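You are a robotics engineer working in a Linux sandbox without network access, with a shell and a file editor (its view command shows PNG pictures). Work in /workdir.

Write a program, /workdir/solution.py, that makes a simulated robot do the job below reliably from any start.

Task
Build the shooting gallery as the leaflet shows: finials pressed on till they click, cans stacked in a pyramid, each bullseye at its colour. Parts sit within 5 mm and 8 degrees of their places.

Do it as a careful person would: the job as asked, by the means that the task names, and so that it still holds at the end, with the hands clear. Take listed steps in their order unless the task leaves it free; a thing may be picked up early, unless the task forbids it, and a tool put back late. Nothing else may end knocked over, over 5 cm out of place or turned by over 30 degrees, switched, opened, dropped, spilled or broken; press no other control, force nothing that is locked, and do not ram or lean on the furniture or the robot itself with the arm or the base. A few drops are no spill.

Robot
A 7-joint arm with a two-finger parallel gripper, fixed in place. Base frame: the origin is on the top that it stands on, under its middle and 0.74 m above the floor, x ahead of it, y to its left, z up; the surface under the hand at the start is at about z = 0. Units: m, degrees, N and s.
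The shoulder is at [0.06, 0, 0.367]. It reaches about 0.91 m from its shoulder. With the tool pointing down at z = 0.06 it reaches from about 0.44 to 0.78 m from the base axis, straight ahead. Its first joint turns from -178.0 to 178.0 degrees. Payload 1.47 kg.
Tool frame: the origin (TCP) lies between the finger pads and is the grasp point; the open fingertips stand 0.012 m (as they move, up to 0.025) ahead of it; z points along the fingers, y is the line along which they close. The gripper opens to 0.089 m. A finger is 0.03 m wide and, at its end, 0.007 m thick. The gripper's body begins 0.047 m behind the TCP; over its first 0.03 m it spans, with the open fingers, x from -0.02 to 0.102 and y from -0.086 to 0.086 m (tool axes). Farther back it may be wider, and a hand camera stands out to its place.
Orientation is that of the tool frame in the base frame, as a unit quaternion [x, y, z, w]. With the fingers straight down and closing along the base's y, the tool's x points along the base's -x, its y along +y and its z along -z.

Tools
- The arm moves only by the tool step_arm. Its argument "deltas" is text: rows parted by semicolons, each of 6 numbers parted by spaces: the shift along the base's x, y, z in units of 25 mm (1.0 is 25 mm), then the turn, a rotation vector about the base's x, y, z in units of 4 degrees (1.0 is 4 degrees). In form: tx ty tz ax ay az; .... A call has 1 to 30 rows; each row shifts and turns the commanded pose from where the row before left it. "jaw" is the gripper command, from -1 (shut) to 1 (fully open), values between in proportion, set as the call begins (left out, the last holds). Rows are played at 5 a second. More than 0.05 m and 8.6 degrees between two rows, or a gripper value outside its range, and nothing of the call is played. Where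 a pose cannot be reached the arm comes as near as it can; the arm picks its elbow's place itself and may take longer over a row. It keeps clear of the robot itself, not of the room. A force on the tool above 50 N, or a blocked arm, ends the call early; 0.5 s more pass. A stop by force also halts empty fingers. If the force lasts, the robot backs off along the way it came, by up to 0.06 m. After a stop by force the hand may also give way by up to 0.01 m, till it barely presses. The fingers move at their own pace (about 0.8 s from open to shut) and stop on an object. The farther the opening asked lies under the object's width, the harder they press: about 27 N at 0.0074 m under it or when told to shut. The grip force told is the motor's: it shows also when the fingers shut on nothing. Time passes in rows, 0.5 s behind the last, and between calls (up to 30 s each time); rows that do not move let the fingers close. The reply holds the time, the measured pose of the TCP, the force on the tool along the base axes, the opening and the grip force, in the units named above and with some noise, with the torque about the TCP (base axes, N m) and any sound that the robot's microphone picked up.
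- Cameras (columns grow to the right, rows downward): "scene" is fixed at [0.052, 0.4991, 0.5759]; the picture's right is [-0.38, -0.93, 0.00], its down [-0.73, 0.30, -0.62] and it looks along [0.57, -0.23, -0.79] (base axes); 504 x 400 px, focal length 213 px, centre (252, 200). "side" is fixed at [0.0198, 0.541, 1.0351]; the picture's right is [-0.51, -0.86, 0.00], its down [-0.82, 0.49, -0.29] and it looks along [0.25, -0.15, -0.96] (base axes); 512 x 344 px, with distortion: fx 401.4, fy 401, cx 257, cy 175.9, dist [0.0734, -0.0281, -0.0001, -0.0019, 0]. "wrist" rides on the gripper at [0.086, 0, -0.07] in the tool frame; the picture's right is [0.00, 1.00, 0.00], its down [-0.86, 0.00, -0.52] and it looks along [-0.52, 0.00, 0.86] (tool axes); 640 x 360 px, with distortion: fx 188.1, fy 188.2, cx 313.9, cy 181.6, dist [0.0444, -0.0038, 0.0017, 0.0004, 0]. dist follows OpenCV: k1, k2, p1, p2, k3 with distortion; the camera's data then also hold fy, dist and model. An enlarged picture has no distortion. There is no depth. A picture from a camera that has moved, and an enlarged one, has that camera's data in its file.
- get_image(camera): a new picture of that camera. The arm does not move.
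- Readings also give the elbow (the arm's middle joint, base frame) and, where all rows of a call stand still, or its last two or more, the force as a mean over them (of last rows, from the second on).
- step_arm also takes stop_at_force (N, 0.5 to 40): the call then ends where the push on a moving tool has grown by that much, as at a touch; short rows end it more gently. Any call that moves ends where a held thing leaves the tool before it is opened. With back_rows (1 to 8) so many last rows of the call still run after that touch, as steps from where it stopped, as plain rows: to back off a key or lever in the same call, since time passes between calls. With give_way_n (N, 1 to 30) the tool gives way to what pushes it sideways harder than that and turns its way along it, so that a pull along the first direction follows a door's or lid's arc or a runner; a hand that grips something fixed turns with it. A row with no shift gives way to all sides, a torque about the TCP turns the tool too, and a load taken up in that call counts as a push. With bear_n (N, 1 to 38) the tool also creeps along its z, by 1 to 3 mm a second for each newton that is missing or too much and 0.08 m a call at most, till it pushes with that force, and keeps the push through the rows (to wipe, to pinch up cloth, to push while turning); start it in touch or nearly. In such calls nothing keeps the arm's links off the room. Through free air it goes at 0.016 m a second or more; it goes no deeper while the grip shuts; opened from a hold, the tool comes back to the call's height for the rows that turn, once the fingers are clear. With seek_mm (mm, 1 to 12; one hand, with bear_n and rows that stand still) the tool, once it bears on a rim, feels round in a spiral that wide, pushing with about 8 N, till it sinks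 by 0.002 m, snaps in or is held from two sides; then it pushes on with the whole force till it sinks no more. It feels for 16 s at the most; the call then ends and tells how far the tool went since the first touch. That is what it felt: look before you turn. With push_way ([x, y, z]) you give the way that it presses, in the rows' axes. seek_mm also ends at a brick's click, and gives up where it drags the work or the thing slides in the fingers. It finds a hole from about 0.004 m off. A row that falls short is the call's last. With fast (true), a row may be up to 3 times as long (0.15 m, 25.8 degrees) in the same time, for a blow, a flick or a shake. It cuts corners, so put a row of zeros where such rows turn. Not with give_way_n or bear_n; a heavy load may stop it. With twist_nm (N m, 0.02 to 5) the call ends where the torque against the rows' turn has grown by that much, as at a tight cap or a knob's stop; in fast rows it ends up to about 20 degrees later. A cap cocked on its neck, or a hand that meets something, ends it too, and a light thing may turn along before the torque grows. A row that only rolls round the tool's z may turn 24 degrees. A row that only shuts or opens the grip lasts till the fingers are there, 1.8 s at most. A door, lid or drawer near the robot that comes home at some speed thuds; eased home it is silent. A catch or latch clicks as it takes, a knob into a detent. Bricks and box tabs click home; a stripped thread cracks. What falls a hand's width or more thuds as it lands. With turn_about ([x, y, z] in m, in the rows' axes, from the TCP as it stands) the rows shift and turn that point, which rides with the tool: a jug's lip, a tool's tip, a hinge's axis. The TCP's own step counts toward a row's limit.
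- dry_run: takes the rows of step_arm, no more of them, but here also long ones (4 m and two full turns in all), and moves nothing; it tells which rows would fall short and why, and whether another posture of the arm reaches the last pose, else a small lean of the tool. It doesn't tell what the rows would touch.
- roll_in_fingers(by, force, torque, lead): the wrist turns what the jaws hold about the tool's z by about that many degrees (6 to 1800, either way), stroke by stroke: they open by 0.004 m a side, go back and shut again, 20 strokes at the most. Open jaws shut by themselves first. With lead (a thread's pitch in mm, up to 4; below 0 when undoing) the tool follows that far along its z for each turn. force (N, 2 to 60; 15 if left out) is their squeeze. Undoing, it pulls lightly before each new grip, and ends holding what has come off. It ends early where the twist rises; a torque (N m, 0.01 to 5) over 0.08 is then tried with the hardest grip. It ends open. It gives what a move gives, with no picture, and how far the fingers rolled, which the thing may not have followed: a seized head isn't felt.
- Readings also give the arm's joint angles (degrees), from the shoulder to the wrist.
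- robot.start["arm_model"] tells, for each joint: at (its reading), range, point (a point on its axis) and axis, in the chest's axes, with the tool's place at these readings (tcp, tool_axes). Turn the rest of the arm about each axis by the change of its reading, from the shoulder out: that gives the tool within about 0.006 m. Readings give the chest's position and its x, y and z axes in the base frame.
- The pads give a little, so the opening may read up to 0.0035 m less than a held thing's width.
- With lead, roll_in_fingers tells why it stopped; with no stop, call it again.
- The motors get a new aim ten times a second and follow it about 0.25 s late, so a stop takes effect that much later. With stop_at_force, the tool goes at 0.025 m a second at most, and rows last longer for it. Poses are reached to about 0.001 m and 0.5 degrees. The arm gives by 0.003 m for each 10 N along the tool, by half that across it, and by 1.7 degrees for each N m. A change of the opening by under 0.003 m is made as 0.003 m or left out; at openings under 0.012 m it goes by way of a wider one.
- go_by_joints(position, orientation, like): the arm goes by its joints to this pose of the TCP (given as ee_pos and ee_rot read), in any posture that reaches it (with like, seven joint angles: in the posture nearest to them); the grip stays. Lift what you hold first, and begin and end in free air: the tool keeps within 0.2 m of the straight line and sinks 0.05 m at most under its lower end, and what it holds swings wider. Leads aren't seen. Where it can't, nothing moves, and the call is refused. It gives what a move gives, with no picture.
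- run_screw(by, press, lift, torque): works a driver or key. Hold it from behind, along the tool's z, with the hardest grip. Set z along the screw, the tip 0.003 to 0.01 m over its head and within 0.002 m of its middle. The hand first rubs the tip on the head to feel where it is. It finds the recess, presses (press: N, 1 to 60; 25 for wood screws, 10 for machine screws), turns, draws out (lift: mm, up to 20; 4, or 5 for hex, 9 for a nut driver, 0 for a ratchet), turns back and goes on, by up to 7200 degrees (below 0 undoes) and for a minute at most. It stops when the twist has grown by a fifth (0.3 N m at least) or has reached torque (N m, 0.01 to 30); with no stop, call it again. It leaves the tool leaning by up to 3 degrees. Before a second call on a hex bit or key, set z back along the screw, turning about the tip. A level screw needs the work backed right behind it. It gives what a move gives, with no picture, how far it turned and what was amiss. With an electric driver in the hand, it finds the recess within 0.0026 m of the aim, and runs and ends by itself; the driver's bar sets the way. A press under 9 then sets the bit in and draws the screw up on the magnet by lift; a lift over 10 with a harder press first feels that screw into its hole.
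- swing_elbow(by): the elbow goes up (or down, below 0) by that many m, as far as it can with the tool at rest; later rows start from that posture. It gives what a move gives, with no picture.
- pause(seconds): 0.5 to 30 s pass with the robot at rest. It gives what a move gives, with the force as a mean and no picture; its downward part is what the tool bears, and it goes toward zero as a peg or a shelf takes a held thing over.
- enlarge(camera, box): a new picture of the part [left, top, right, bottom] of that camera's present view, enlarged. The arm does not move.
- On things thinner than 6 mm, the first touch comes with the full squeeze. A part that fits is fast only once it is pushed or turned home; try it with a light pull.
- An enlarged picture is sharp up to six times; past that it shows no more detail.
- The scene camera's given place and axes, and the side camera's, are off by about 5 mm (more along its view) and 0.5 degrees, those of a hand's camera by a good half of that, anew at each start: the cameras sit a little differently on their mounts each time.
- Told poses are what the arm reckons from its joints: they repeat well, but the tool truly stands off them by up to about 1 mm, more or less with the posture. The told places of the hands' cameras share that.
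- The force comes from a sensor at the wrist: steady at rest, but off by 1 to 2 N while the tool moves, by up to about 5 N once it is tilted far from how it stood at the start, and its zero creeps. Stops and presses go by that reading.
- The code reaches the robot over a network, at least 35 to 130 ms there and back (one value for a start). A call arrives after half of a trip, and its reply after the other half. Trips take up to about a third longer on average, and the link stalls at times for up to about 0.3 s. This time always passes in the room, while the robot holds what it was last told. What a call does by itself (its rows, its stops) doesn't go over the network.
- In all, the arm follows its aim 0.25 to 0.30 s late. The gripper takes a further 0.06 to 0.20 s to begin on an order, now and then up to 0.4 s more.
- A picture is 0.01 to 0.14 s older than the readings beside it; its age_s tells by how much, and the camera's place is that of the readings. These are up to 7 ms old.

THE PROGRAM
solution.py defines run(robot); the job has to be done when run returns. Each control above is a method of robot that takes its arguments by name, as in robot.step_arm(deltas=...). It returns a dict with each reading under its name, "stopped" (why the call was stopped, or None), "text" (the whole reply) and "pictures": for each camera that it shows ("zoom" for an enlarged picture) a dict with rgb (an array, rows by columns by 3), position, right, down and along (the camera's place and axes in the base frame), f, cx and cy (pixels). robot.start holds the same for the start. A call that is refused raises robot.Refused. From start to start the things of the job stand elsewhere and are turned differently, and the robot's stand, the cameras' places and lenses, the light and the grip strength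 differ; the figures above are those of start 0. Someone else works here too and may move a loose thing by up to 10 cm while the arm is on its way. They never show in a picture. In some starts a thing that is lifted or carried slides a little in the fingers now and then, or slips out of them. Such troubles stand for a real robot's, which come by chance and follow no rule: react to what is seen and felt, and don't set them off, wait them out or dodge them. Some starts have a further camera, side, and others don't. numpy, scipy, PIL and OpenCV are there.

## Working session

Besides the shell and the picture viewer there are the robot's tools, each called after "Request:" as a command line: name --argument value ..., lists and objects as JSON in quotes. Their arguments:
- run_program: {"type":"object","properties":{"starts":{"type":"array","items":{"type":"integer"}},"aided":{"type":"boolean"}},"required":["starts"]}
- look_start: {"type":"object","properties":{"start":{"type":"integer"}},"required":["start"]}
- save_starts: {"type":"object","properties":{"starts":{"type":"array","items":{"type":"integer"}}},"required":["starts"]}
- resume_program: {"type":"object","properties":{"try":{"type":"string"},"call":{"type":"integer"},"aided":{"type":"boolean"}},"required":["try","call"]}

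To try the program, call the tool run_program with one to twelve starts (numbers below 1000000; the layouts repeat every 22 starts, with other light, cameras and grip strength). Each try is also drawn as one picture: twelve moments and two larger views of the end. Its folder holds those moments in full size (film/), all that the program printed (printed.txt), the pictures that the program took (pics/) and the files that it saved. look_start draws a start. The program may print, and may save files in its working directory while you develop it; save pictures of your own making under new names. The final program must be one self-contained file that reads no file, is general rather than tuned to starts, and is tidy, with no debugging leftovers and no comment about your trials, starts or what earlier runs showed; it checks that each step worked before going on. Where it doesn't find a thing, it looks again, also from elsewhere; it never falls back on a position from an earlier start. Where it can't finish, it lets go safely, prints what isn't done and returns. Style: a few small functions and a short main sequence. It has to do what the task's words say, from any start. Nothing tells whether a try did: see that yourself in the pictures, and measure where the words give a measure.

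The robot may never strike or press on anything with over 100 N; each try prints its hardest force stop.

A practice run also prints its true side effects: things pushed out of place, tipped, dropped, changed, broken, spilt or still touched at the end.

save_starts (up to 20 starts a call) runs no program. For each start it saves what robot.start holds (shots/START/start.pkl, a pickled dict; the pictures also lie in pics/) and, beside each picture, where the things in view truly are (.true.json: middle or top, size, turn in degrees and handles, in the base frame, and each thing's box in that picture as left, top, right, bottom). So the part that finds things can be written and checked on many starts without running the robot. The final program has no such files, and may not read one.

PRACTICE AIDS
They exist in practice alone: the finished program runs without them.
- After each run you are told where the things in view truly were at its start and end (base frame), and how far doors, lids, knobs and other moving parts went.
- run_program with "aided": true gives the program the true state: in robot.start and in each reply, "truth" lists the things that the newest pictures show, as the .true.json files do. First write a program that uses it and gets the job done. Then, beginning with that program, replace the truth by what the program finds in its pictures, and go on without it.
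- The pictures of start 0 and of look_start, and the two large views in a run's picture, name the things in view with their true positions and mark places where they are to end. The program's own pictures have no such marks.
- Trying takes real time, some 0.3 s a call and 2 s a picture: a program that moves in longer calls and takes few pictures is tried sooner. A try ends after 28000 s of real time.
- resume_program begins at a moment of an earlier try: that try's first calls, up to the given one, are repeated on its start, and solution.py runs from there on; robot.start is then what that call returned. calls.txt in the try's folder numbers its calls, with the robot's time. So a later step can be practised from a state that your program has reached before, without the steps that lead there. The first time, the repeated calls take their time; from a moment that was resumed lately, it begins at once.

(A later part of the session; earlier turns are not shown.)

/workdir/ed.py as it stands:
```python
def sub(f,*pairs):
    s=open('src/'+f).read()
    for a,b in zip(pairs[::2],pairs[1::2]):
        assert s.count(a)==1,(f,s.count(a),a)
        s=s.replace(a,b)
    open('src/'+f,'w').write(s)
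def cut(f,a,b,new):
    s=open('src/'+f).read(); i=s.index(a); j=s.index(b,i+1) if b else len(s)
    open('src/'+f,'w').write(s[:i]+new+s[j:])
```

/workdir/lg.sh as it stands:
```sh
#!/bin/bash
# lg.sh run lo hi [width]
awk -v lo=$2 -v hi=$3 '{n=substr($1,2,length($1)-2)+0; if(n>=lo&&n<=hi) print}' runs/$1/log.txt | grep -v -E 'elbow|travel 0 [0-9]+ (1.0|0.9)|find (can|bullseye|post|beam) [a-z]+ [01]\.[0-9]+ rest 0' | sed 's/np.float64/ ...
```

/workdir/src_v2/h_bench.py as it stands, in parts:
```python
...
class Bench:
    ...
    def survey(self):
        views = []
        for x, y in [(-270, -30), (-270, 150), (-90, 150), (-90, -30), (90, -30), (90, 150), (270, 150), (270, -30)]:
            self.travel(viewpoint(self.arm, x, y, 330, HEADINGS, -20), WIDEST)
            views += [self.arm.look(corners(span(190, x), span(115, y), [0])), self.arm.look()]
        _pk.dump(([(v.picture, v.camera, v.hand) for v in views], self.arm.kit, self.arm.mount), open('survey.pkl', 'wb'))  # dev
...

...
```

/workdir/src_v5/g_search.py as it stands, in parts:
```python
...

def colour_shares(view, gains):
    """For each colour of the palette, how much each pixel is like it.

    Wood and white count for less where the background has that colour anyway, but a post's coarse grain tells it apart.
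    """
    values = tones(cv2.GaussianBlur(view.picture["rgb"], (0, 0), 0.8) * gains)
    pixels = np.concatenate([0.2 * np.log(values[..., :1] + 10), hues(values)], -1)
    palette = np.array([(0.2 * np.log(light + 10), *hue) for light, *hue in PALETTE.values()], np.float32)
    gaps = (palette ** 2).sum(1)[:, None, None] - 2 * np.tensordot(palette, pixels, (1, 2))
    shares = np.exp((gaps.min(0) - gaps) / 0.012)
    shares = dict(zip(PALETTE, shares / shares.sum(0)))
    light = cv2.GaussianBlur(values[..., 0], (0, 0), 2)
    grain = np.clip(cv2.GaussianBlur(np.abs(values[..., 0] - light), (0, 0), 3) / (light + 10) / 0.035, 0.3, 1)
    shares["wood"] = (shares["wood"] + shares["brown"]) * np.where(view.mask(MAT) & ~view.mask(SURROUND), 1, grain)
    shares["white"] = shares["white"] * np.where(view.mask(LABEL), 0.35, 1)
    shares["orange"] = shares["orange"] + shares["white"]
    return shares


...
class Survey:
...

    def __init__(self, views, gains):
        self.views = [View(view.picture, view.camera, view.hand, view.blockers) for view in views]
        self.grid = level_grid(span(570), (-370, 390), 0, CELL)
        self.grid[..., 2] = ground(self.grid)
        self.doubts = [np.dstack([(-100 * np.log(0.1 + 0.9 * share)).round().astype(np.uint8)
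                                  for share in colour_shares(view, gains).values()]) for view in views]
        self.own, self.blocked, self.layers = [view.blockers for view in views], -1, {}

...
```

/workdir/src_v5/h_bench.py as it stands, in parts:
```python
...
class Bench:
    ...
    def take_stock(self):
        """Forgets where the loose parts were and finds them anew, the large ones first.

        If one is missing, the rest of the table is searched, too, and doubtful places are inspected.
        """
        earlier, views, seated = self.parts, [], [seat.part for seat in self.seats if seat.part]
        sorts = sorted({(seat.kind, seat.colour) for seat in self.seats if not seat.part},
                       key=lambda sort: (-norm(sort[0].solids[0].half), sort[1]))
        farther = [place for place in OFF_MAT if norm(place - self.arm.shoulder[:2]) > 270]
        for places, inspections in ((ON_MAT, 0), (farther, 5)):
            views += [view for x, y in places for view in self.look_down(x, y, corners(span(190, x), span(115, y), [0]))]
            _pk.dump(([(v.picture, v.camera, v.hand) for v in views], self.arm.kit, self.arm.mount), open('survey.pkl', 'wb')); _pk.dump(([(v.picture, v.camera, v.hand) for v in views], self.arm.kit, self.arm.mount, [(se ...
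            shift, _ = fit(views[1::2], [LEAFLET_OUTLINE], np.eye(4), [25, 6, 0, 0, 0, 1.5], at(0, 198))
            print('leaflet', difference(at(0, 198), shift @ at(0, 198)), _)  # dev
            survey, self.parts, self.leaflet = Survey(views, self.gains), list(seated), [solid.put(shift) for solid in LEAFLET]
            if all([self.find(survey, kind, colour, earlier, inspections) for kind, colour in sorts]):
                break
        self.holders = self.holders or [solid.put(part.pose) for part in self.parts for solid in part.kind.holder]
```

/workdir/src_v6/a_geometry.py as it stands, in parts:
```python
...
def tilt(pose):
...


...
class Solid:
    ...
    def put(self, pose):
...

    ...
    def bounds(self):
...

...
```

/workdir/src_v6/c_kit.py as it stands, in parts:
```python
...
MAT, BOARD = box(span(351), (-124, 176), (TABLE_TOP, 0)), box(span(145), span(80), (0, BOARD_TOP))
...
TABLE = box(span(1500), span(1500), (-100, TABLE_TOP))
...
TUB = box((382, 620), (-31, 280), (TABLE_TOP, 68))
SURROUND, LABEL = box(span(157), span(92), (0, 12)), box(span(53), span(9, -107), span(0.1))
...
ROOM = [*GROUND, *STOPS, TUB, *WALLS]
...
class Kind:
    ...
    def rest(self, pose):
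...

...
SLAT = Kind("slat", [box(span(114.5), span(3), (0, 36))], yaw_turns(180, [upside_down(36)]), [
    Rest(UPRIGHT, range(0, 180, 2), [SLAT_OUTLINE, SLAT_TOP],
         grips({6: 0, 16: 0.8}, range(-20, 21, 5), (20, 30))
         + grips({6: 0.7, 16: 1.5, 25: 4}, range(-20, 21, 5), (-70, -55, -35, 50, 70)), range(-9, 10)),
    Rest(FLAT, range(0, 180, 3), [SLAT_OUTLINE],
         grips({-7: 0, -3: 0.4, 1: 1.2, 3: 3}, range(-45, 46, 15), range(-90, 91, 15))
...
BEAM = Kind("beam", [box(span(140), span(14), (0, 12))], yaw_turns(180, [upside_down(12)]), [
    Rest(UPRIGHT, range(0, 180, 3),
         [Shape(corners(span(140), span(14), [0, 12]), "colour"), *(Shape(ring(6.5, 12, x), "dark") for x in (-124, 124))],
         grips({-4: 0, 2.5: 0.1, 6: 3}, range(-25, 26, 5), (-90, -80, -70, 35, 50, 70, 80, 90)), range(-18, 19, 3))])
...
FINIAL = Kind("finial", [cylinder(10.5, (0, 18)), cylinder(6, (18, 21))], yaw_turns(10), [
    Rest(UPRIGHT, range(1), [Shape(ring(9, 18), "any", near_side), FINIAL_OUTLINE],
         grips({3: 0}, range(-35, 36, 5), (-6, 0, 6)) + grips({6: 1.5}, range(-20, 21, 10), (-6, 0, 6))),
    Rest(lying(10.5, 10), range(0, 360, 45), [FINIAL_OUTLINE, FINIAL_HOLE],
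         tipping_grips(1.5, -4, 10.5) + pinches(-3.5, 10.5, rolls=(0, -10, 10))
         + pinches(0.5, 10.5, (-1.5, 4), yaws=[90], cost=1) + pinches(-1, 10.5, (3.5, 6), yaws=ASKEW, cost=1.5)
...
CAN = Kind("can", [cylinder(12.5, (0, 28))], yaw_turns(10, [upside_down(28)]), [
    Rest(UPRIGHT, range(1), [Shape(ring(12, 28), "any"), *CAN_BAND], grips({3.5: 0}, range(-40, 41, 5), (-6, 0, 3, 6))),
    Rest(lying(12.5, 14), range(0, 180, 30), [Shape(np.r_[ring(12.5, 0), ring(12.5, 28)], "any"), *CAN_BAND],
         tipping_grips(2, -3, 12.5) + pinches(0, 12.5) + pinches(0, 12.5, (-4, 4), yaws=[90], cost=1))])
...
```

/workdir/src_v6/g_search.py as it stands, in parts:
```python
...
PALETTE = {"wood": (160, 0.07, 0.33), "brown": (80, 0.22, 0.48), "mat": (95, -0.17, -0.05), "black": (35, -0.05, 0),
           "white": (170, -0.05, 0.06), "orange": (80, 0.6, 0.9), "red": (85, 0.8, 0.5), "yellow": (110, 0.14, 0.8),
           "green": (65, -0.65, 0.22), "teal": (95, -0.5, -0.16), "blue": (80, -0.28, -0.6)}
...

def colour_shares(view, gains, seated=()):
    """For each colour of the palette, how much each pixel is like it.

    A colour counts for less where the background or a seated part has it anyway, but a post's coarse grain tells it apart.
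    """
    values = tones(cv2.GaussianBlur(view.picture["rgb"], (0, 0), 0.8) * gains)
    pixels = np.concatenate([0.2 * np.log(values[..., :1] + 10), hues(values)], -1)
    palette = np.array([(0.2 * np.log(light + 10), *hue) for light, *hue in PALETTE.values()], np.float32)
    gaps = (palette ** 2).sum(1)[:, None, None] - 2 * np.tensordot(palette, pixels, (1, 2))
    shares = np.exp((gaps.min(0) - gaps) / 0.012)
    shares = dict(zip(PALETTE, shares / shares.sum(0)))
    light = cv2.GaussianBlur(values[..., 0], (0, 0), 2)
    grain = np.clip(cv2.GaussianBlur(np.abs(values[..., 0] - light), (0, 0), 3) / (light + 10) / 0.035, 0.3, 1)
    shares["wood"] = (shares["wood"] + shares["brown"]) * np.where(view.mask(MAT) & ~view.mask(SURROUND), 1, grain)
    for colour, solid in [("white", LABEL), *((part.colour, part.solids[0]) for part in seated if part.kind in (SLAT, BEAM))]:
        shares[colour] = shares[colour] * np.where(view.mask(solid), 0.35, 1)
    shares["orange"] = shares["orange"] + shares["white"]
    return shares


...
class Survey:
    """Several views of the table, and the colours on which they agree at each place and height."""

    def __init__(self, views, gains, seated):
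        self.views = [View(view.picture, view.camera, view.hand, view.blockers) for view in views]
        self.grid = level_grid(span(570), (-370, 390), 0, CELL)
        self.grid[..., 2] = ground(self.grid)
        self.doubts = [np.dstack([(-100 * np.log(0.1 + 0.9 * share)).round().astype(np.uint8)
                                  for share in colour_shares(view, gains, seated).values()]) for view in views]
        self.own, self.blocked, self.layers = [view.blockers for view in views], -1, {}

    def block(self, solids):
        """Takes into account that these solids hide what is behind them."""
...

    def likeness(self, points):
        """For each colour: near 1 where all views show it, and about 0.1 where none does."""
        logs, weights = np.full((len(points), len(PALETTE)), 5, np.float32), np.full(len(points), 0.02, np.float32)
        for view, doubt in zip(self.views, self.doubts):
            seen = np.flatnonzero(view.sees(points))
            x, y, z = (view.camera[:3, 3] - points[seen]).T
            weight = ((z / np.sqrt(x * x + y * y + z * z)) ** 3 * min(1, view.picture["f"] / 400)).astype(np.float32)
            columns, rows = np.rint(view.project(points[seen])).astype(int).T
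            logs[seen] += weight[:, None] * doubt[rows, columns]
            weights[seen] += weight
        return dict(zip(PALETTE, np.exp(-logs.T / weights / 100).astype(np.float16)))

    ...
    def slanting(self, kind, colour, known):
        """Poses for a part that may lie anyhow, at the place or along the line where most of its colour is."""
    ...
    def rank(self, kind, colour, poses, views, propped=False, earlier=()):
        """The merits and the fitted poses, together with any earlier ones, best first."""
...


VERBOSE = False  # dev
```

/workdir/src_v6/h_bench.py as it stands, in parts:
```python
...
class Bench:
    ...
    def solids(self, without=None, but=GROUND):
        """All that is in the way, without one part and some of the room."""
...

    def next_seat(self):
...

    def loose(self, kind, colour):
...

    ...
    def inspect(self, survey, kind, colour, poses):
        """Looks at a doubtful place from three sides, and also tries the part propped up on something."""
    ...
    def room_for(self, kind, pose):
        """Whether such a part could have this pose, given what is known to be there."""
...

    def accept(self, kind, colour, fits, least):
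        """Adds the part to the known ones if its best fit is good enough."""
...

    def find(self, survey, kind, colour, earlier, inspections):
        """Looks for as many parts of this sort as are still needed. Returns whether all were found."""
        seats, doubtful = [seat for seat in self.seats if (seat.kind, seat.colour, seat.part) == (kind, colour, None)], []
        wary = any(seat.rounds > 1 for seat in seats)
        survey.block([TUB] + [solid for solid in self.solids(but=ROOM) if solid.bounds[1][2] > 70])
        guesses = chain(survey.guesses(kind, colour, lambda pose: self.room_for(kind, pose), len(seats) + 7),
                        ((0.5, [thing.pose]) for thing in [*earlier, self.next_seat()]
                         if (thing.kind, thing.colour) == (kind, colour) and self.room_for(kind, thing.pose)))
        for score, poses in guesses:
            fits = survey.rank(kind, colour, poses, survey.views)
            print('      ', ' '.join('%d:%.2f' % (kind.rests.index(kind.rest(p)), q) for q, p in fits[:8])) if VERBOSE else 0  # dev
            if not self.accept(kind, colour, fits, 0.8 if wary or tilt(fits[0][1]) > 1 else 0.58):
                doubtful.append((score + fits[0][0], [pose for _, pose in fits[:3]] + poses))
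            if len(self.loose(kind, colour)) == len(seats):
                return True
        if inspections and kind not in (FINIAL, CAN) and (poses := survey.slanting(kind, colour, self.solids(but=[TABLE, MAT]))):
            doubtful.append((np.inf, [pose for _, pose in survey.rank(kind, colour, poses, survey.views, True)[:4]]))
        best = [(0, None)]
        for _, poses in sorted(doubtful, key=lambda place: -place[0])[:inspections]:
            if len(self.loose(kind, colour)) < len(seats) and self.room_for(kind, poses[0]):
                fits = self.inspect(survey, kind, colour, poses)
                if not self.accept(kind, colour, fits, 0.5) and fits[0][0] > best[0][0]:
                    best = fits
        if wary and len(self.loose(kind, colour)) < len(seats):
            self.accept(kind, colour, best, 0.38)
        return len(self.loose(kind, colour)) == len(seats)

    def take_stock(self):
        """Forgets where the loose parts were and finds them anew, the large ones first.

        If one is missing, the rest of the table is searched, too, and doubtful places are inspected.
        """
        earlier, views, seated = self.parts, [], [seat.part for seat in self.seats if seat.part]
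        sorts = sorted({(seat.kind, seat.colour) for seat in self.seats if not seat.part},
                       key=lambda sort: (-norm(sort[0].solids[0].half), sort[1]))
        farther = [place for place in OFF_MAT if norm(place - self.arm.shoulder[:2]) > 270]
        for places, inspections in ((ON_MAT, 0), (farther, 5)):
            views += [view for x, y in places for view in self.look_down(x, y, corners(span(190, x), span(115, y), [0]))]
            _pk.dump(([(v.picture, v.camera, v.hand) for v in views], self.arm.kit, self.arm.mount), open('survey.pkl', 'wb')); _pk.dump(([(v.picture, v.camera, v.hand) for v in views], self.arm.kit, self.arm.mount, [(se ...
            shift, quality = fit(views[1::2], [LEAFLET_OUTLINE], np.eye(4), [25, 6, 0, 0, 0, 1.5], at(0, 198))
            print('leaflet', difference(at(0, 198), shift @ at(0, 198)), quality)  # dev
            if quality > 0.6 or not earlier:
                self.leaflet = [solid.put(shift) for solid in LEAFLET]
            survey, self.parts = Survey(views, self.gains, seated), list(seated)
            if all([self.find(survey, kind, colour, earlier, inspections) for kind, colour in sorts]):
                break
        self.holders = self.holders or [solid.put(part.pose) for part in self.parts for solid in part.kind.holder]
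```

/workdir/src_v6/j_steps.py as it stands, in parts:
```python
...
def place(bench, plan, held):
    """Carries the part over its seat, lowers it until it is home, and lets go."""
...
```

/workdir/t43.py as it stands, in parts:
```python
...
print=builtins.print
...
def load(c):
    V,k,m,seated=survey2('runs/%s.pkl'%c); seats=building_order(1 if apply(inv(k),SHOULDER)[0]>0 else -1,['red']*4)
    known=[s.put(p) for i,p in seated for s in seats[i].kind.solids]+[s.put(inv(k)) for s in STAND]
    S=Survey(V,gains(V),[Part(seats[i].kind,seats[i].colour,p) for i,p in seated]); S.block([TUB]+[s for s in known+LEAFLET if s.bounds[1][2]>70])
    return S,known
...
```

```bash
cd /workdir && ./lg.sh 029_start110 76 135 200 | grep -E "plan|travel|Trouble|find finial|sight fin"; echo ....; ./lg.sh 029_start110 222 236 200; echo ...; ./lg.sh 029_start110 285 290 200;  echo ...; ./lg.sh 029_start110 396 470 200 | grep -v "find can"
```

```text
[105] find finial white 0.90 rest 0 [228. 89. 0. -0. -0. 0.] 1:0.64 1:0.62 1:0.59 rivals 3
[105] find finial white 0.82 rest 0 [-246. 95. 0. -0. -0. 0.] 1:0.57 1:0.57 2:0.57 rivals 3
[105] plan post wood rest 0 cost 0.1 grip [ 0. 0. 90. -0. -0. -90.] pick [210. 135. 90.] yaw 90 tilt 0 roll 0 140 seat
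[133] plan post wood rest 0 cost 0.3 grip [ -0. 0. 92.5 15.7 -0. 179.3] pick [-210. 135. 93.] yaw -180 tilt 10 roll 0 57 seat
....
[227] sight slat [ 0.48 0.15 0.06 0. -0. 0.03] 0.99 [] 0
[234] closed 6.0 [ 0.01 -0.71 -0.16] [-0.3, 0.3, 0.2] [-0.03, -0.06, -0.01] 26.7
[235] lifted 6.0 [-0.4, 0.3, -0.4] [-0.04, -0.07, 0.01]
[235] travel 0/-20 255 -4.04 -4.0 [ 35.01 54. 163.62]
[235] travel 0/-20 255 -4.95 -4.9 [ 36.08 162.29 38.71]
[235] Trouble with the blue slat: there is no free way for the hand
...
[288] closed 6.0 [-0.12 0.27 -0.05] [-0.5, 0.0, 0.3] [-0.01, -0.08, -0.01] 26.8
[289] lifted 6.0 [-0.5, 0.1, -0.4] [0.01, -0.08, 0.01]
[289] travel 0/-20 255 -3.98 -4.0 [-20.12 54. 163.51]
[289] travel 0/-20 255 -5.45 -5.4 [-19.55 161.81 38.73]
[289] Trouble with the blue slat: there is no free way for the hand
...
[398] closed 6.0 [0.58 0.03 0.29] [-0.6, 0.1, 0.3] [-0.02, -0.16, 0.02] 26.7
[399] lifted 6.0 [-1.0, 0.1, -0.1] [0.0, -0.17, -0.02]
[399] travel 0/-20 255 -3.02 -3.0 [-19.5 54. 164.47]
[399] travel 0/-20 255 -5.72 -5.7 [-19.74 161.95 40.2 ]
[399] Trouble with the blue slat: there is no free way for the hand
[439] leaflet [ 0.43 2.71 0. -0. 0. -0.01] 0.47368421052631576
[439] find slat blue 0.84 rest 0 [ -1. 159. 0. -0. 0. -0.] rivals 0
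[439] find finial white 0.87 rest 0 [-246. 95. -0. -0. -0. 0.] 1:0.56 2:0.53 1:0.53 rivals 0
[439] find finial white 0.89 rest 0 [228. 89. 0. 0. 0. 0.] 1:0.62 1:0.57 1:0.57 rivals 1
[439] plan slat blue rest 0 cost 1.0 grip [-30. 0. 5.5 0. 0. 180. ] pick [-31. 159. 6.] yaw 180 tilt 0 roll 0 142 seat
[446] sight slat [ 0.68 0.62 0.03 -0. 0. -0.13] 0.91 [] 0
[451] closed 6.0 [-0.16 0.07 -0.05] [1.4, -0.5, 0.5] [-0.04, -0.22, 0.27] 26.6
[452] lifted 6.0 [-0.8, 0.3, -0.2] [-0.01, -0.14, 0.0]
[452] travel 0/-20 255 -1.9 -1.9 [-30.16 54. 163.51]
[456] in hand [ 0.02 -0.04 7.53 -0. 0.18 0.01] [0.93, 0.92, 0.89]
[457] lined up [ 0.03 0.14 0.2 0.24 -0.23 -0.03]
[458] lowered [-0.67 0.24 1.1 -0.08 -0.23 0.21] [-1.1, 0.1, -0.3] [0.01, -0.16, -0.01] 6.0 True
[466] sight slat [ 0. -0.01 -0.19 0.09 -0.14 -0.01] 0.96 [] 0
[466] RESULT slat blue [ 0. -0.01 -0.19 0.09 -0.14 -0.01]
[466] plan beam red rest 0 cost 4.6 grip [ 80. -0. 6.3 -23.5 0. 178.5] pick [335. -57. 8.] yaw 89 tilt 15 roll -3 36 seat
```

```bash
cd /workdir && ./lg.sh 029_start103 543 556 200; ./lg.sh 029_start105 583 604 200; ./lg.sh 029_start109 674 695 200; ./lg.sh 028_start102 576 596 200; ./lg.sh 028_start97 604 616 200
```

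```text
[544] closed 6.0 [ 0.36 0.16 -0.11] [-0.5, 0.0, -0.7] [-0.01, -0.08, 0.01] 26.5
[545] lifted 6.0 [-0.6, -0.2, -0.5] [0.02, -0.1, 0.01]
[548] in hand [ 0.51 -0.22 0.01 -0.48 -0.41 0.68] [0.66, 0.64, 0.81]
[548] site [-0.06 0.04 0.03] 0.83
[549] lined up [-0.19 0.3 0.24 -0.02 0.04 0.15]
[550] lowered [-1.59 0.1 14.14 -0.02 0.04 0.15] [-1.0, -0.2, 0.3] [0.02, -0.1, 0.01] 6.0 True
[551] ! step_arm {'stopped': 'stopped in row 5: it sank and bears again, or is held from two sides; ', 'the tool went since the first touch': '[-0.0006, -0.0003, -0.0139]'}
[551] sought [ 0.84 0.29 -0.15 -0.02 -1.1 0.14] [-0.8, 0.0, -0.1] [-0.02, -0.1, 0.01] 6.0 t: 1081.5
[585] in hand [ 0.64 -0.11 -0.35 -0.51 -0.1 0.87] [0.68, 0.68, 0.81]
[585] site [-0.15 0.31 0.04] 0.89
[589] lined up [-0.07 0.75 0.14 0.01 -0.23 0.05]
[590] lowered [-0.17 0.25 11.84 0.01 -0.23 0.05] [0.1, 0.6, -0.3] [-0.08, 0.03, -0.02] 6.1 True
[591] ! step_arm {'stopped': 'stopped in row 5: it sank and bears again, or is held from two sides; ', 'the tool went since the first touch': '[-0.0025, -0.0032, -0.0003]'}
[591] sought [ 0.9 0.14 -0.49 -2.45 1.4 0.73] [0.7, 0.7, 0.3] [-0.06, 0.02, -0.02] 6.1 t: 1155.2
[598] sight bullseye [ 0.52 -0.1 -1.18 -0.88 0.05 0.56] 0.82 [] 0
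[598] RESULT bullseye blue [ 0.37 0.21 -1.14 -0.88 0.05 0.56]
[598] plan bullseye green rest 0 cost 0.1 grip [ 0. 0. 41.5 0. 0. 180. ] pick [-203. -66. 41.] yaw 180 tilt 0 roll 0 156 seat
[602] sight bullseye [ 0.21 0.83 -0.04 0. -0. 0.46] 1.0 [] 0
[676] in hand [ 0.09 -0.07 -0.68 -0.06 -0.02 0.05] [0.75, 0.75, 0.75]
[676] site [0.03 0.18 0.05] 0.83
[680] lined up [ 0.15 -0.61 -0.3 -0.01 -0.15 -0.47]
[681] lowered [-0.56 0.36 12.3 -0.08 -0.15 -0.01] [-0.5, 0.4, 0.2] [-0.08, -0.03, -0.03] 6.0 True
[682] ! step_arm {'stopped': 'stopped in row 5: it sank and bears again, or is held from two sides; ', 'the tool went since the first touch': '[-0.0053, 0.0008, -0.0001]'}
[682] sought [ 1.47 0.62 -0.28 0.93 2.73 -0.21] [0.1, 0.1, 1.1] [-0.04, 0.07, -0.03] 6.0 t: 1334.6
[689] sight bullseye [-0.11 0.33 -0.16 -0.99 0.5 0.5 ] 0.81 [] 0
[689] RESULT bullseye blue [-0.08 0.51 -0.11 -0.99 0.5 0.5 ]
[689] plan bullseye green rest 0 cost 0.1 grip [ 0. 0. 41.5 0. 0. 180. ] pick [-203. -66. 41.] yaw 180 tilt 0 roll 0 108 seat
[693] sight bullseye [ 0.17 0.51 -0.07 -0. -0. 0.12] 1.0 [] 0
[578] in hand [-0.12 0.21 -0.04 -0.06 0.02 -0.03] [0.83, 0.84, 0.85]
[578] site [-0.11 0.46 0.02] 0.84
[582] lined up [ 0.32 -0.12 0.06 0.03 -0.11 -0.14]
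[583] lowered [-0.08 -0.02 12.96 0.03 -0.11 -0.14] [0.3, -0.2, 0.3] [0.05, 0.08, 0.02] 5.9 True
[584] ! step_arm {'stopped': 'stopped in row 5: it sank and bears again, or is held from two sides; ', 'the tool went since the first touch': '[0.0, -0.0016, -0.0002]'}
[584] sought [-0.33 1.16 -0.11 -0.63 0.34 0.15] [0.9, 1.4, 1.2] [0.12, 0.01, 0.02] 5.9 t: 1153.8
[593] sight bullseye [-0.31 0.12 -0.62 -1. 0.29 0.58] 0.79 [] 0
[593] RESULT bullseye blue [-0.42 0.58 -0.6 -1. 0.29 0.58]
[593] plan bullseye green rest 0 cost 0.1 grip [ 0. 0. 41.5 0. 0. 180. ] pick [-203. -66. 41.] yaw -179 tilt 0 roll 0 185 seat
[604] closed 6.0 [ 0.17 0.32 -0.2 ] [0.2, -0.8, -1.1] [0.15, 0.09, -0.04] 26.9
[605] lifted 6.0 [-0.2, -0.5, -1.1] [0.1, 0.02, -0.04]
[609] in hand [-2.95 -0.3 0.46 -1.12 4.73 -0.97] [0.74, 0.77, 0.91]
[609] site [ 0.22 -0.28 -0.02] 0.89
[610] lined up [ 0.02 0.29 -0.09 0.2 -0.06 -0.22]
[611] lowered [ 0.58 0.22 14.8 0.07 -0.11 -0.3 ] [-0.6, -0.7, 0.3] [0.09, 0.06, -0.04] 6.0 True
[612] ! step_arm {'stopped': 'stopped in row 5: it sank and bears again, or is held from two sides; ', 'the tool went since the first touch': '[-0.0021, 0.0037, -0.0141]'}
[612] sought [-2.8 0.89 0.44 -0.39 -0.46 -0.15] [0.5, -0.6, 0.0] [0.11, 0.12, -0.02] 6.0 t: 1163.4
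```

```bash
cd /workdir && grep -n "leaflet" runs/029_start110/log.txt | cut -c1-120; grep -h "leaflet" runs/02[89]*/log.txt | sed 's/  */ /g' | awk '{print $3,$4,$5,$(NF-1),substr($NF,1,4)}' | tr '\n' ';'; ./lg.sh 029_start110 40 106 200 | grep -E "plan|travel|Trouble|find finial|sight fin"; grep "travel" runs/029_start110/log.txt | awk '$5<0.9' | head -20
```

```text
21:[52] leaflet [ 0.41  2.59  0.    0.    0.   -0.14] 0.6236559139784946
55:[91] leaflet [ 0.43  2.12  0.   -0.   -0.   -0.4 ] 0.6298507462686567
159:[277] leaflet [ 0.17  1.92  0.   -0.   -0.   -0.48] 0.664804469273743
195:[330] leaflet [ 0.3   2.32  0.   -0.    0.   -0.07] 0.695906432748538
232:[384] leaflet [ 0.3   2.56  0.   -0.    0.   -0.06] 0.5163043478260869
268:[439] leaflet [ 0.43  2.71  0.   -0.    0.   -0.01] 0.47368421052631576
[ 0.19 0.56 -0.03] 0.76;[-10.05 -1.25 0. 0.77] 0.65;[-0.49 1.19 0. -0.04] 0.69;[-0.27 1.11 0. ] 0.64;[-0.37 1.81 0. -0.48] 0.66;[-6.2 0.35 -0. 0.98] 0.84;[-6.67 -0.14 -0. 1.09] 0.69;[-0.51 0.08 0. 0.02] 0.84;[-0.23 0.35 0. 0.01] 0.84;[-0.06 0.28 0. -0.03] 0.76;[-23.97 -5.51 0. 0.32] 0.78;[-24.11 -5.18 -0. 0.33] 0.81;[-23.83 -4.81 0. 0.33] 0.67;[-23.4 -3.14 0. -0.14] 0.78;[-9.19 2.48 0. -0.43] 0.58;[-12.94 -2.48 -0. ] 0.85;[-12.38 -1.72 0. 1.29] 0.83;[-0.32 0.28 0. -0.03] 0.73;[-0.06 0.36 0. -0.03] 0.66;[15.3 -4.44 0. 0.06] 0.70;[-0.15 0.18 -0. -0.03] 0.75;[16.66 -1.21 0. 1.34] 0.63;[16.57 -1.06 0. 1.32] 0.66;[ 9.99 -0.5 -0.63] 0.84;[10.17 -0.54 0. -0.58] 0.75;[10.07 -0.83 0. -0.61] 0.66;[ 0.41 2.59 -0.14] 0.62;[ 0.43 2.12 ] 0.62;[ 0.17 1.92 -0.48] 0.66;[ 0.3 2.32 -0.07] 0.69;[ 0.3 2.56 -0.06] 0.51;[ 0.43 2.71 -0.01] 0.47;[52] find finial white 0.85 rest 0 [-246. 95. -0. -0. -0. -0.] 1:0.63 1:0.58 1:0.58 rivals 4
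[52] find finial white 0.90 rest 0 [228. 89. 0. -0. -0. 0.] 1:0.64 1:0.62 1:0.59 rivals 3
[105] find finial white 0.90 rest 0 [228. 89. 0. -0. -0. 0.] 1:0.64 1:0.62 1:0.59 rivals 3
[105] find finial white 0.82 rest 0 [-246. 95. 0. -0. -0. 0.] 1:0.57 1:0.57 2:0.57 rivals 3
[105] plan post wood rest 0 cost 0.1 grip [ 0. 0. 90. -0. -0. -90.] pick [210. 135. 90.] yaw 90 tilt 0 roll 0 140 seat
[235] travel 0/-20 255 -4.04 -4.0 [ 35.01  54.   163.62]
[235] travel 0/-20 255 -4.95 -4.9 [ 36.08 162.29  38.71]
[289] travel 0/-20 255 -3.98 -4.0 [-20.12  54.   163.51]
[289] travel 0/-20 255 -5.45 -5.4 [-19.55 161.81  38.73]
[342] travel 0/-20 255 -3.8 -3.8 [-19.87  54.   164.79]
[342] travel 0/-20 255 -4.99 -5.0 [-18.84 161.84  40.29]
[399] travel 0/-20 255 -3.02 -3.0 [-19.5   54.   164.47]
[399] travel 0/-20 255 -5.72 -5.7 [-19.74 161.95  40.2 ]
[452] travel 0/-20 255 -1.9 -1.9 [-30.16  54.   163.51]
```

```bash
cd /workdir && grep -E "^\[(52|91|10[0-5]|277)\]" runs/029_start110/log.txt | sed 's/  */ /g' | cut -c1-130 | grep -v "travel" | head -70; ./lg.sh 029_start110 195 226 200
```

```text
[52] leaflet [ 0.41 2.59 0. 0. 0. -0.14] 0.6236559139784946
[52] find beam red 0.87 rest 0 [335. 24. 1. 0. -0. 90.] rivals 0
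[52] find slat blue 0.88 rest 0 [ 1. 162. -2. 0. 0. -0.] rivals 0
[52] find slat green 0.88 rest 0 [ 0. 122. -1. 0. -0. -0.] rivals 0
[52] find slat teal 0.81 rest 0 [-335. 24. 0. 0. 0. 90.] rivals 0
[52] find post wood 0.81 rest 0 [-210. 135. 0. -0. 0. 0.] 0:0.81 0:0.68 0:0.42 rivals 1
[52] find post wood 0.78 rest 0 [210. 135. 0. -0. -0. 180.] 0:0.78 0:0.64 0:0.44 rivals 1
[52] find bullseye green 0.76 rest 0 [-203. -65. -0. 0. 0. -0.] rivals 0
[52] find bullseye red 0.74 rest 0 [-203. 35. 0. 0. -0. 0.] rivals 0
[52] find bullseye yellow 0.74 rest 0 [-275. -65. 0. 0. -0. -1.] rivals 0
[52] find can orange 0.88 rest 0 [291. 53. 0. -0. -0. 0.] 1:0.31 1:0.27 1:0.26 rivals 0
[52] find can orange 0.89 rest 0 [269. -80. 0. -0. -0. -0.] 1:0.37 1:0.34 1:0.31 rivals 0
[52] find can orange 0.95 rest 0 [269. -10. -0. -0. -0. 0.] 1:0.35 1:0.32 1:0.32 rivals 0
[52] find can orange 0.92 rest 0 [203. -80. -0. -0. -0. -0.] 1:0.34 1:0.33 1:0.33 rivals 0
[52] find can orange 0.85 rest 0 [178. -30. 0. 0. -0. -0.] 1:0.32 1:0.31 1:0.26 rivals 0
[52] find can orange 0.83 rest 0 [192. 46. 0. -0. -0. 0.] 1:0.28 1:0.24 1:0.24 rivals 0
[52] find finial white 0.85 rest 0 [-246. 95. -0. -0. -0. -0.] 1:0.63 1:0.58 1:0.58 rivals 4
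[52] find finial white 0.90 rest 0 [228. 89. 0. -0. -0. 0.] 1:0.64 1:0.62 1:0.59 rivals 3
[91] leaflet [ 0.43 2.12 0. -0. -0. -0.4 ] 0.6298507462686567
[91] find beam red 0.87 rest 0 [335. 24. 1. 0. -0. 90.] rivals 0
[91] find slat blue 0.88 rest 0 [ 1. 162. -2. 0. 0. -0.] rivals 0
[91] find slat green 0.88 rest 0 [ 0. 122. -1. 0. -0. -0.] rivals 0
[91] find slat teal 0.81 rest 0 [-335. 26. -0. 0. 0. 90.] rivals 0
[91] find post wood 0.80 rest 0 [-210. 135. 0. -0. -0. 0.] 0:0.80 0:0.67 0:0.42 rivals 1
[91] find post wood 0.78 rest 0 [210. 135. 0. -0. -0. 180.] 0:0.78 0:0.64 0:0.44 rivals 1
[105] inspect bullseye blue -54 163 2:0.63 2:0.60 2:0.59 2:0.57 2:0.56
[105] find bullseye blue 0.63 rest 2 [-54. 163. 23. 4. 17. 0.] 2:0.60 2:0.59 2:0.57 rivals 12
[105] find bullseye green 0.74 rest 0 [-203. -65. -0. 0. -0. -0.] rivals 0
[105] find bullseye red 0.73 rest 0 [-203. 35. 0. 0. -0. 0.] rivals 0
[105] find bullseye yellow 0.78 rest 0 [-275. -65. 1. 0. -0. -1.] rivals 0
[105] find can orange 0.88 rest 0 [291. 53. 0. -0. -0. 0.] 1:0.30 1:0.26 1:0.26 rivals 0
[105] find can orange 0.89 rest 0 [269. -80. -0. -0. -0. -0.] 1:0.36 1:0.33 1:0.30 rivals 0
[105] find can orange 0.95 rest 0 [269. -10. -0. -0. -0. 0.] 1:0.33 1:0.30 1:0.30 rivals 0
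[105] find can orange 0.89 rest 0 [203. -80. -0. -0. -0. -0.] 1:0.32 1:0.32 1:0.30 rivals 0
[105] find can orange 0.81 rest 0 [192. 46. 0. -0. -0. 0.] 1:0.28 1:0.24 1:0.24 rivals 0
[105] find can orange 0.83 rest 0 [178. -30. 0. 0. -0. -0.] 1:0.31 1:0.29 1:0.25 rivals 0
[105] find finial white 0.90 rest 0 [228. 89. 0. -0. -0. 0.] 1:0.64 1:0.62 1:0.59 rivals 3
[105] find finial white 0.82 rest 0 [-246. 95. 0. -0. -0. 0.] 1:0.57 1:0.57 2:0.57 rivals 3
[105] plan post wood rest 0 cost 0.1 grip [ 0. 0. 90. -0. -0. -90.] pick [210. 135. 90.] yaw 90 tilt 0 roll 0 140 seat
[277] leaflet [ 0.17 1.92 0. -0. -0. -0.48] 0.664804469273743
[277] find beam red 0.87 rest 0 [335. 23. 1. 0. -0. 90.] rivals 0
[277] find slat blue 0.86 rest 0 [ 1. 162. -2. 0. 0. -0.] rivals 0
[277] find bullseye blue 0.65 rest 0 [-275. 35. 1. -0. -0. -1.] rivals 0
[277] find bullseye green 0.81 rest 0 [-203. -65. -0. -0. 0. -0.] rivals 0
[277] find bullseye red 0.67 rest 0 [-203. 36. 0. 0. -0. -0.] rivals 0
[277] find bullseye yellow 0.76 rest 0 [-275. -65. 0. -0. 0. -1.] rivals 0
[277] find can orange 0.92 rest 0 [291. 54. 0. -0. -0. 0.] 1:0.30 1:0.30 1:0.26 rivals 0
[277] find can orange 0.87 rest 0 [269. -80. 0. -0. -0. 0.] 1:0.40 1:0.35 1:0.32 rivals 0
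[277] find can orange 0.95 rest 0 [269. -10. 0. -0. -0. -0.] 1:0.39 1:0.36 1:0.36 rivals 0
[277] find can orange 0.89 rest 0 [203. -80. 0. -0. -0. 0.] 1:0.31 1:0.30 1:0.30 rivals 0
[277] find can orange 0.82 rest 0 [192. 46. 0. -0. -0. -0.] 1:0.24 1:0.24 1:0.24 rivals 0
[277] find can orange 0.85 rest 0 [178. -30. 0. -0. -0. -0.] 1:0.32 1:0.31 1:0.29 rivals 0
[277] find finial white 0.87 rest 0 [-246. 95. -0. -0. -0. 0.] 1:0.61 1:0.57 2:0.56 rivals 1
[277] find finial white 0.88 rest 0 [228. 89. 0. -0. -0. -0.] 1:0.60 1:0.59 1:0.55 rivals 2
[277] plan slat blue rest 0 cost 0.8 grip [-20. 0. 5.5 0. 0. 180. ] pick [-19. 162. 4.] yaw 180 tilt 0 roll 0 148 seat
[196] sight slat [-0.13 1.63 0.08 0. -0. 0.05] 0.92 [] 0
[203] closed 6.0 [-0.03 -0.39 -0.56] [0.9, 2.8, 0.1] [-0.25, 0.01, -0.01] 27.3
[204] lifted 6.0 [2.2, 0.2, -3.9] [-0.15, 0.28, -0.08]
[209] in hand [ 0.03 -0.06 -2.16 0.01 -0.09 -0.01] [0.89, 0.89, 0.88]
[210] lined up [ 0.22 -0.16 -0.15 -0.41 -0.43 -0.34]
[211] lowered [-1.57 1.11 -0.56 -0.04 0.87 0.2 ] [-1.0, -0.5, 1.1] [-0.06, -0.06, -0.06] 6.0 True
[220] sight slat [-0.01 0.1 0.97 0.91 0.02 -0.01] 1.0 [] 0
[220] RESULT slat teal [-0.01 0.1 0.97 0.91 0.02 -0.01]
[220] plan slat blue rest 0 cost 1.8 grip [ 35. -0. 5.5 0. 0. 180. ] pick [ 36. 162. 4.] yaw 180 tilt 0 roll 0 186 seat
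```

```bash
cd /workdir && python3 - <<'EOF'
from ed import *
sub('g_search.py','''def colour_shares(view, gains, seated=()):
    """For each colour of the palette, how much each pixel is like it.

    A colour counts for less where the background or a seated part has it anyway, but a post's coarse grain tells it apart.
    """''','''def colour_shares(view, gains):
    """For each colour of the palette, how much each pixel is like it.

    Wood and white count for less where the background has that colour anyway, but a post's coarse grain tells it apart.
    """''','''    for colour, solid in [("white", LABEL), *((part.colour, part.solids[0]) for part in seated if part.kind in (SLAT, BEAM))]:
        shares[colour] = shares[colour] * np.where(view.mask(solid), 0.35, 1)
''','''    shares["white"] = shares["white"] * np.where(view.mask(LABEL), 0.35, 1)
''','def __init__(self, views, gains, seated):','def __init__(self, views, gains):','colour_shares(view, gains, seated).values()','colour_shares(view, gains).values()',
'''    def likeness(self, points):''','''    def discount(self, part):
        """Lets the part's colour count for less where the part itself shows it."""
        for view, doubt in zip(self.views, self.doubts):
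            plane, mask = doubt[..., list(PALETTE).index(part.colour)], view.mask(part.solids[0])
            plane[mask] = np.maximum(plane[mask], 100)

    def likeness(self, points):''')
sub('h_bench.py','Survey(views, self.gains, seated), list(seated)','Survey(views, self.gains), list(seated)')
cut('h_bench.py','    def find(','    def take_stock(','''    def missing(self, kind, colour):
        """How many more parts of this sort are needed than are known."""
        return sum((seat.kind, seat.colour, seat.part) == (kind, colour, None) for seat in self.seats) - len(self.loose(kind, colour))

    def find(self, survey, kind, colour, earlier, inspections):
        """Looks for as many parts of this sort as are still needed. Returns whether all were found."""
        doubtful, inspected, wary = [], [], self.next_seat().kind is kind and self.next_seat().rounds > 1
        survey.block([TUB] + [solid for solid in self.solids(but=ROOM) if solid.bounds[1][2] > 70])
        survey.discount([part for part in self.parts if part.colour == colour and part.kind is not kind])
        guesses = chain(survey.guesses(kind, colour, lambda pose: self.room_for(kind, pose), self.missing(kind, colour) + 7),
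                        ((0.5, [thing.pose]) for thing in [*earlier, self.next_seat()]
                         if (thing.kind, thing.colour) == (kind, colour) and self.room_for(kind, thing.pose)))
        for score, poses in guesses:
            fits = survey.rank(kind, colour, poses, survey.views)
            print('      ', ' '.join('%d:%.2f' % (kind.rests.index(kind.rest(p)), q) for q, p in fits[:8])) if VERBOSE else 0  # dev
            if not self.accept(kind, colour, fits, 0.8 if wary or tilt(fits[0][1]) > 1 else 0.58):
                doubtful.append((score + fits[0][0], [pose for _, pose in fits[:3]] + poses))
            if not self.missing(kind, colour):
                return True
        if inspections and kind not in (FINIAL, CAN) and (poses := survey.slanting(kind, colour, self.solids(but=[TABLE, MAT]))):
            doubtful.append((np.inf, [pose for _, pose in survey.rank(kind, colour, poses, survey.views, True)[:4]]))
        for _, poses in sorted(doubtful, key=lambda place: -place[0])[:inspections]:
            if self.missing(kind, colour) and self.room_for(kind, poses[0]):
                inspected.append(self.inspect(survey, kind, colour, poses))
                self.accept(kind, colour, inspected[-1], 0.72)
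        for fits in sorted(inspected, key=lambda fits: -fits[0][0]):
            if self.missing(kind, colour):
                self.accept(kind, colour, fits, 0.38 if wary else 0.5)
        return not self.missing(kind, colour)

''')
sub('g_search.py','''    def discount(self, part):
        """Lets the part's colour count for less where the part itself shows it."""
        for view, doubt in zip(self.views, self.doubts):
            plane, mask = doubt[..., list(PALETTE).index(part.colour)], view.mask(part.solids[0])
            plane[mask] = np.maximum(plane[mask], 100)
''','''    def discount(self, parts):
        """Lets a colour count for less where one of these parts shows it anyway."""
        for part, (view, doubt) in product(parts, zip(self.views, self.doubts)):
            plane, mask = doubt[..., list(PALETTE).index(part.colour)], view.mask(part.solids[0])
            plane[mask], self.layers = np.maximum(plane[mask], 100), {}
''')
sub('h_bench.py','''        self.holders = self.holders or [solid.put(part.pose) for part in self.parts for solid in part.kind.holder]
''','''        self.holders = self.holders or [solid.put(part.pose) for part in self.parts if tilt(part.pose) < 1 for solid in part.kind.holder]
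''')
EOF
sed -i 's/S=Survey(V,gains(V),\[Part(seats\[i\].kind,seats\[i\].colour,p) for i,p in seated\]); S.block/S=Survey(V,gains(V)); S.discount([Part(seats[i].kind,seats[i].colour,p) for i,p in seated if seats[i].kind in LONG[1:]]); S.block/' t43.py
grep -h "find bullseye blue" runs/02[89]*/log.txt | awk '{printf "%s ",$5}'; echo; grep -c "inspect" runs/02[89]*/log.txt | tr '\n' ' '; grep -h "inspect" runs/02[89]*/log.txt | cut -c1-100
```

```text
0.68 0.61 0.59 0.60 0.61 0.60 0.59 0.60 0.61 0.68 0.64 0.72 0.64 0.62 0.64 0.63 0.64 0.68 0.64 0.60 0.63 0.62 0.66 0.64 0.71 0.63 0.65 0.58 0.60 0.65 
runs/028_start100/log.txt:0 runs/028_start101/log.txt:0 runs/028_start102/log.txt:0 runs/028_start92/log.txt:0 runs/028_start93/log.txt:0 runs/028_start96/log.txt:0 runs/028_start97/log.txt:0 runs/028_start99/log.txt:1 runs/029_start103/log.txt:0 runs/029_start104/log.txt:0 runs/029_start105/log.txt:0 runs/029_start106/log.txt:0 runs/029_start107/log.txt:0 runs/029_start108/log.txt:0 runs/029_start109/log.txt:1 runs/029_start110/log.txt:1 [164] inspect post wood 210 135 0:0.88 0:0.88 0:0.88 0:0.40
[437] inspect can orange 143 186 1:0.77 1:0.76 1:0.76 1:0.76 1:0.76
[105] inspect bullseye blue -54 163 2:0.63 2:0.60 2:0.59 2:0.57 2:0.56
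```

```bash
cd /workdir && python3 - <<'EOF'
from ed import *
sub('h_bench.py','''        doubtful, inspected, wary = [], [], self.next_seat().kind is kind and self.next_seat().rounds > 1
''','''        doubtful, inspected, seat = [], [], self.next_seat()
        wary = (seat.kind, seat.colour) == (kind, colour) and seat.rounds > 1
''','for thing in [*earlier, self.next_seat()]','for thing in [*earlier, seat]')
EOF
python3 build.py && python3 -c "import solution" && python3 -m pyflakes solution.py 2>/dev/null | head
```

```text
1931 lines
```

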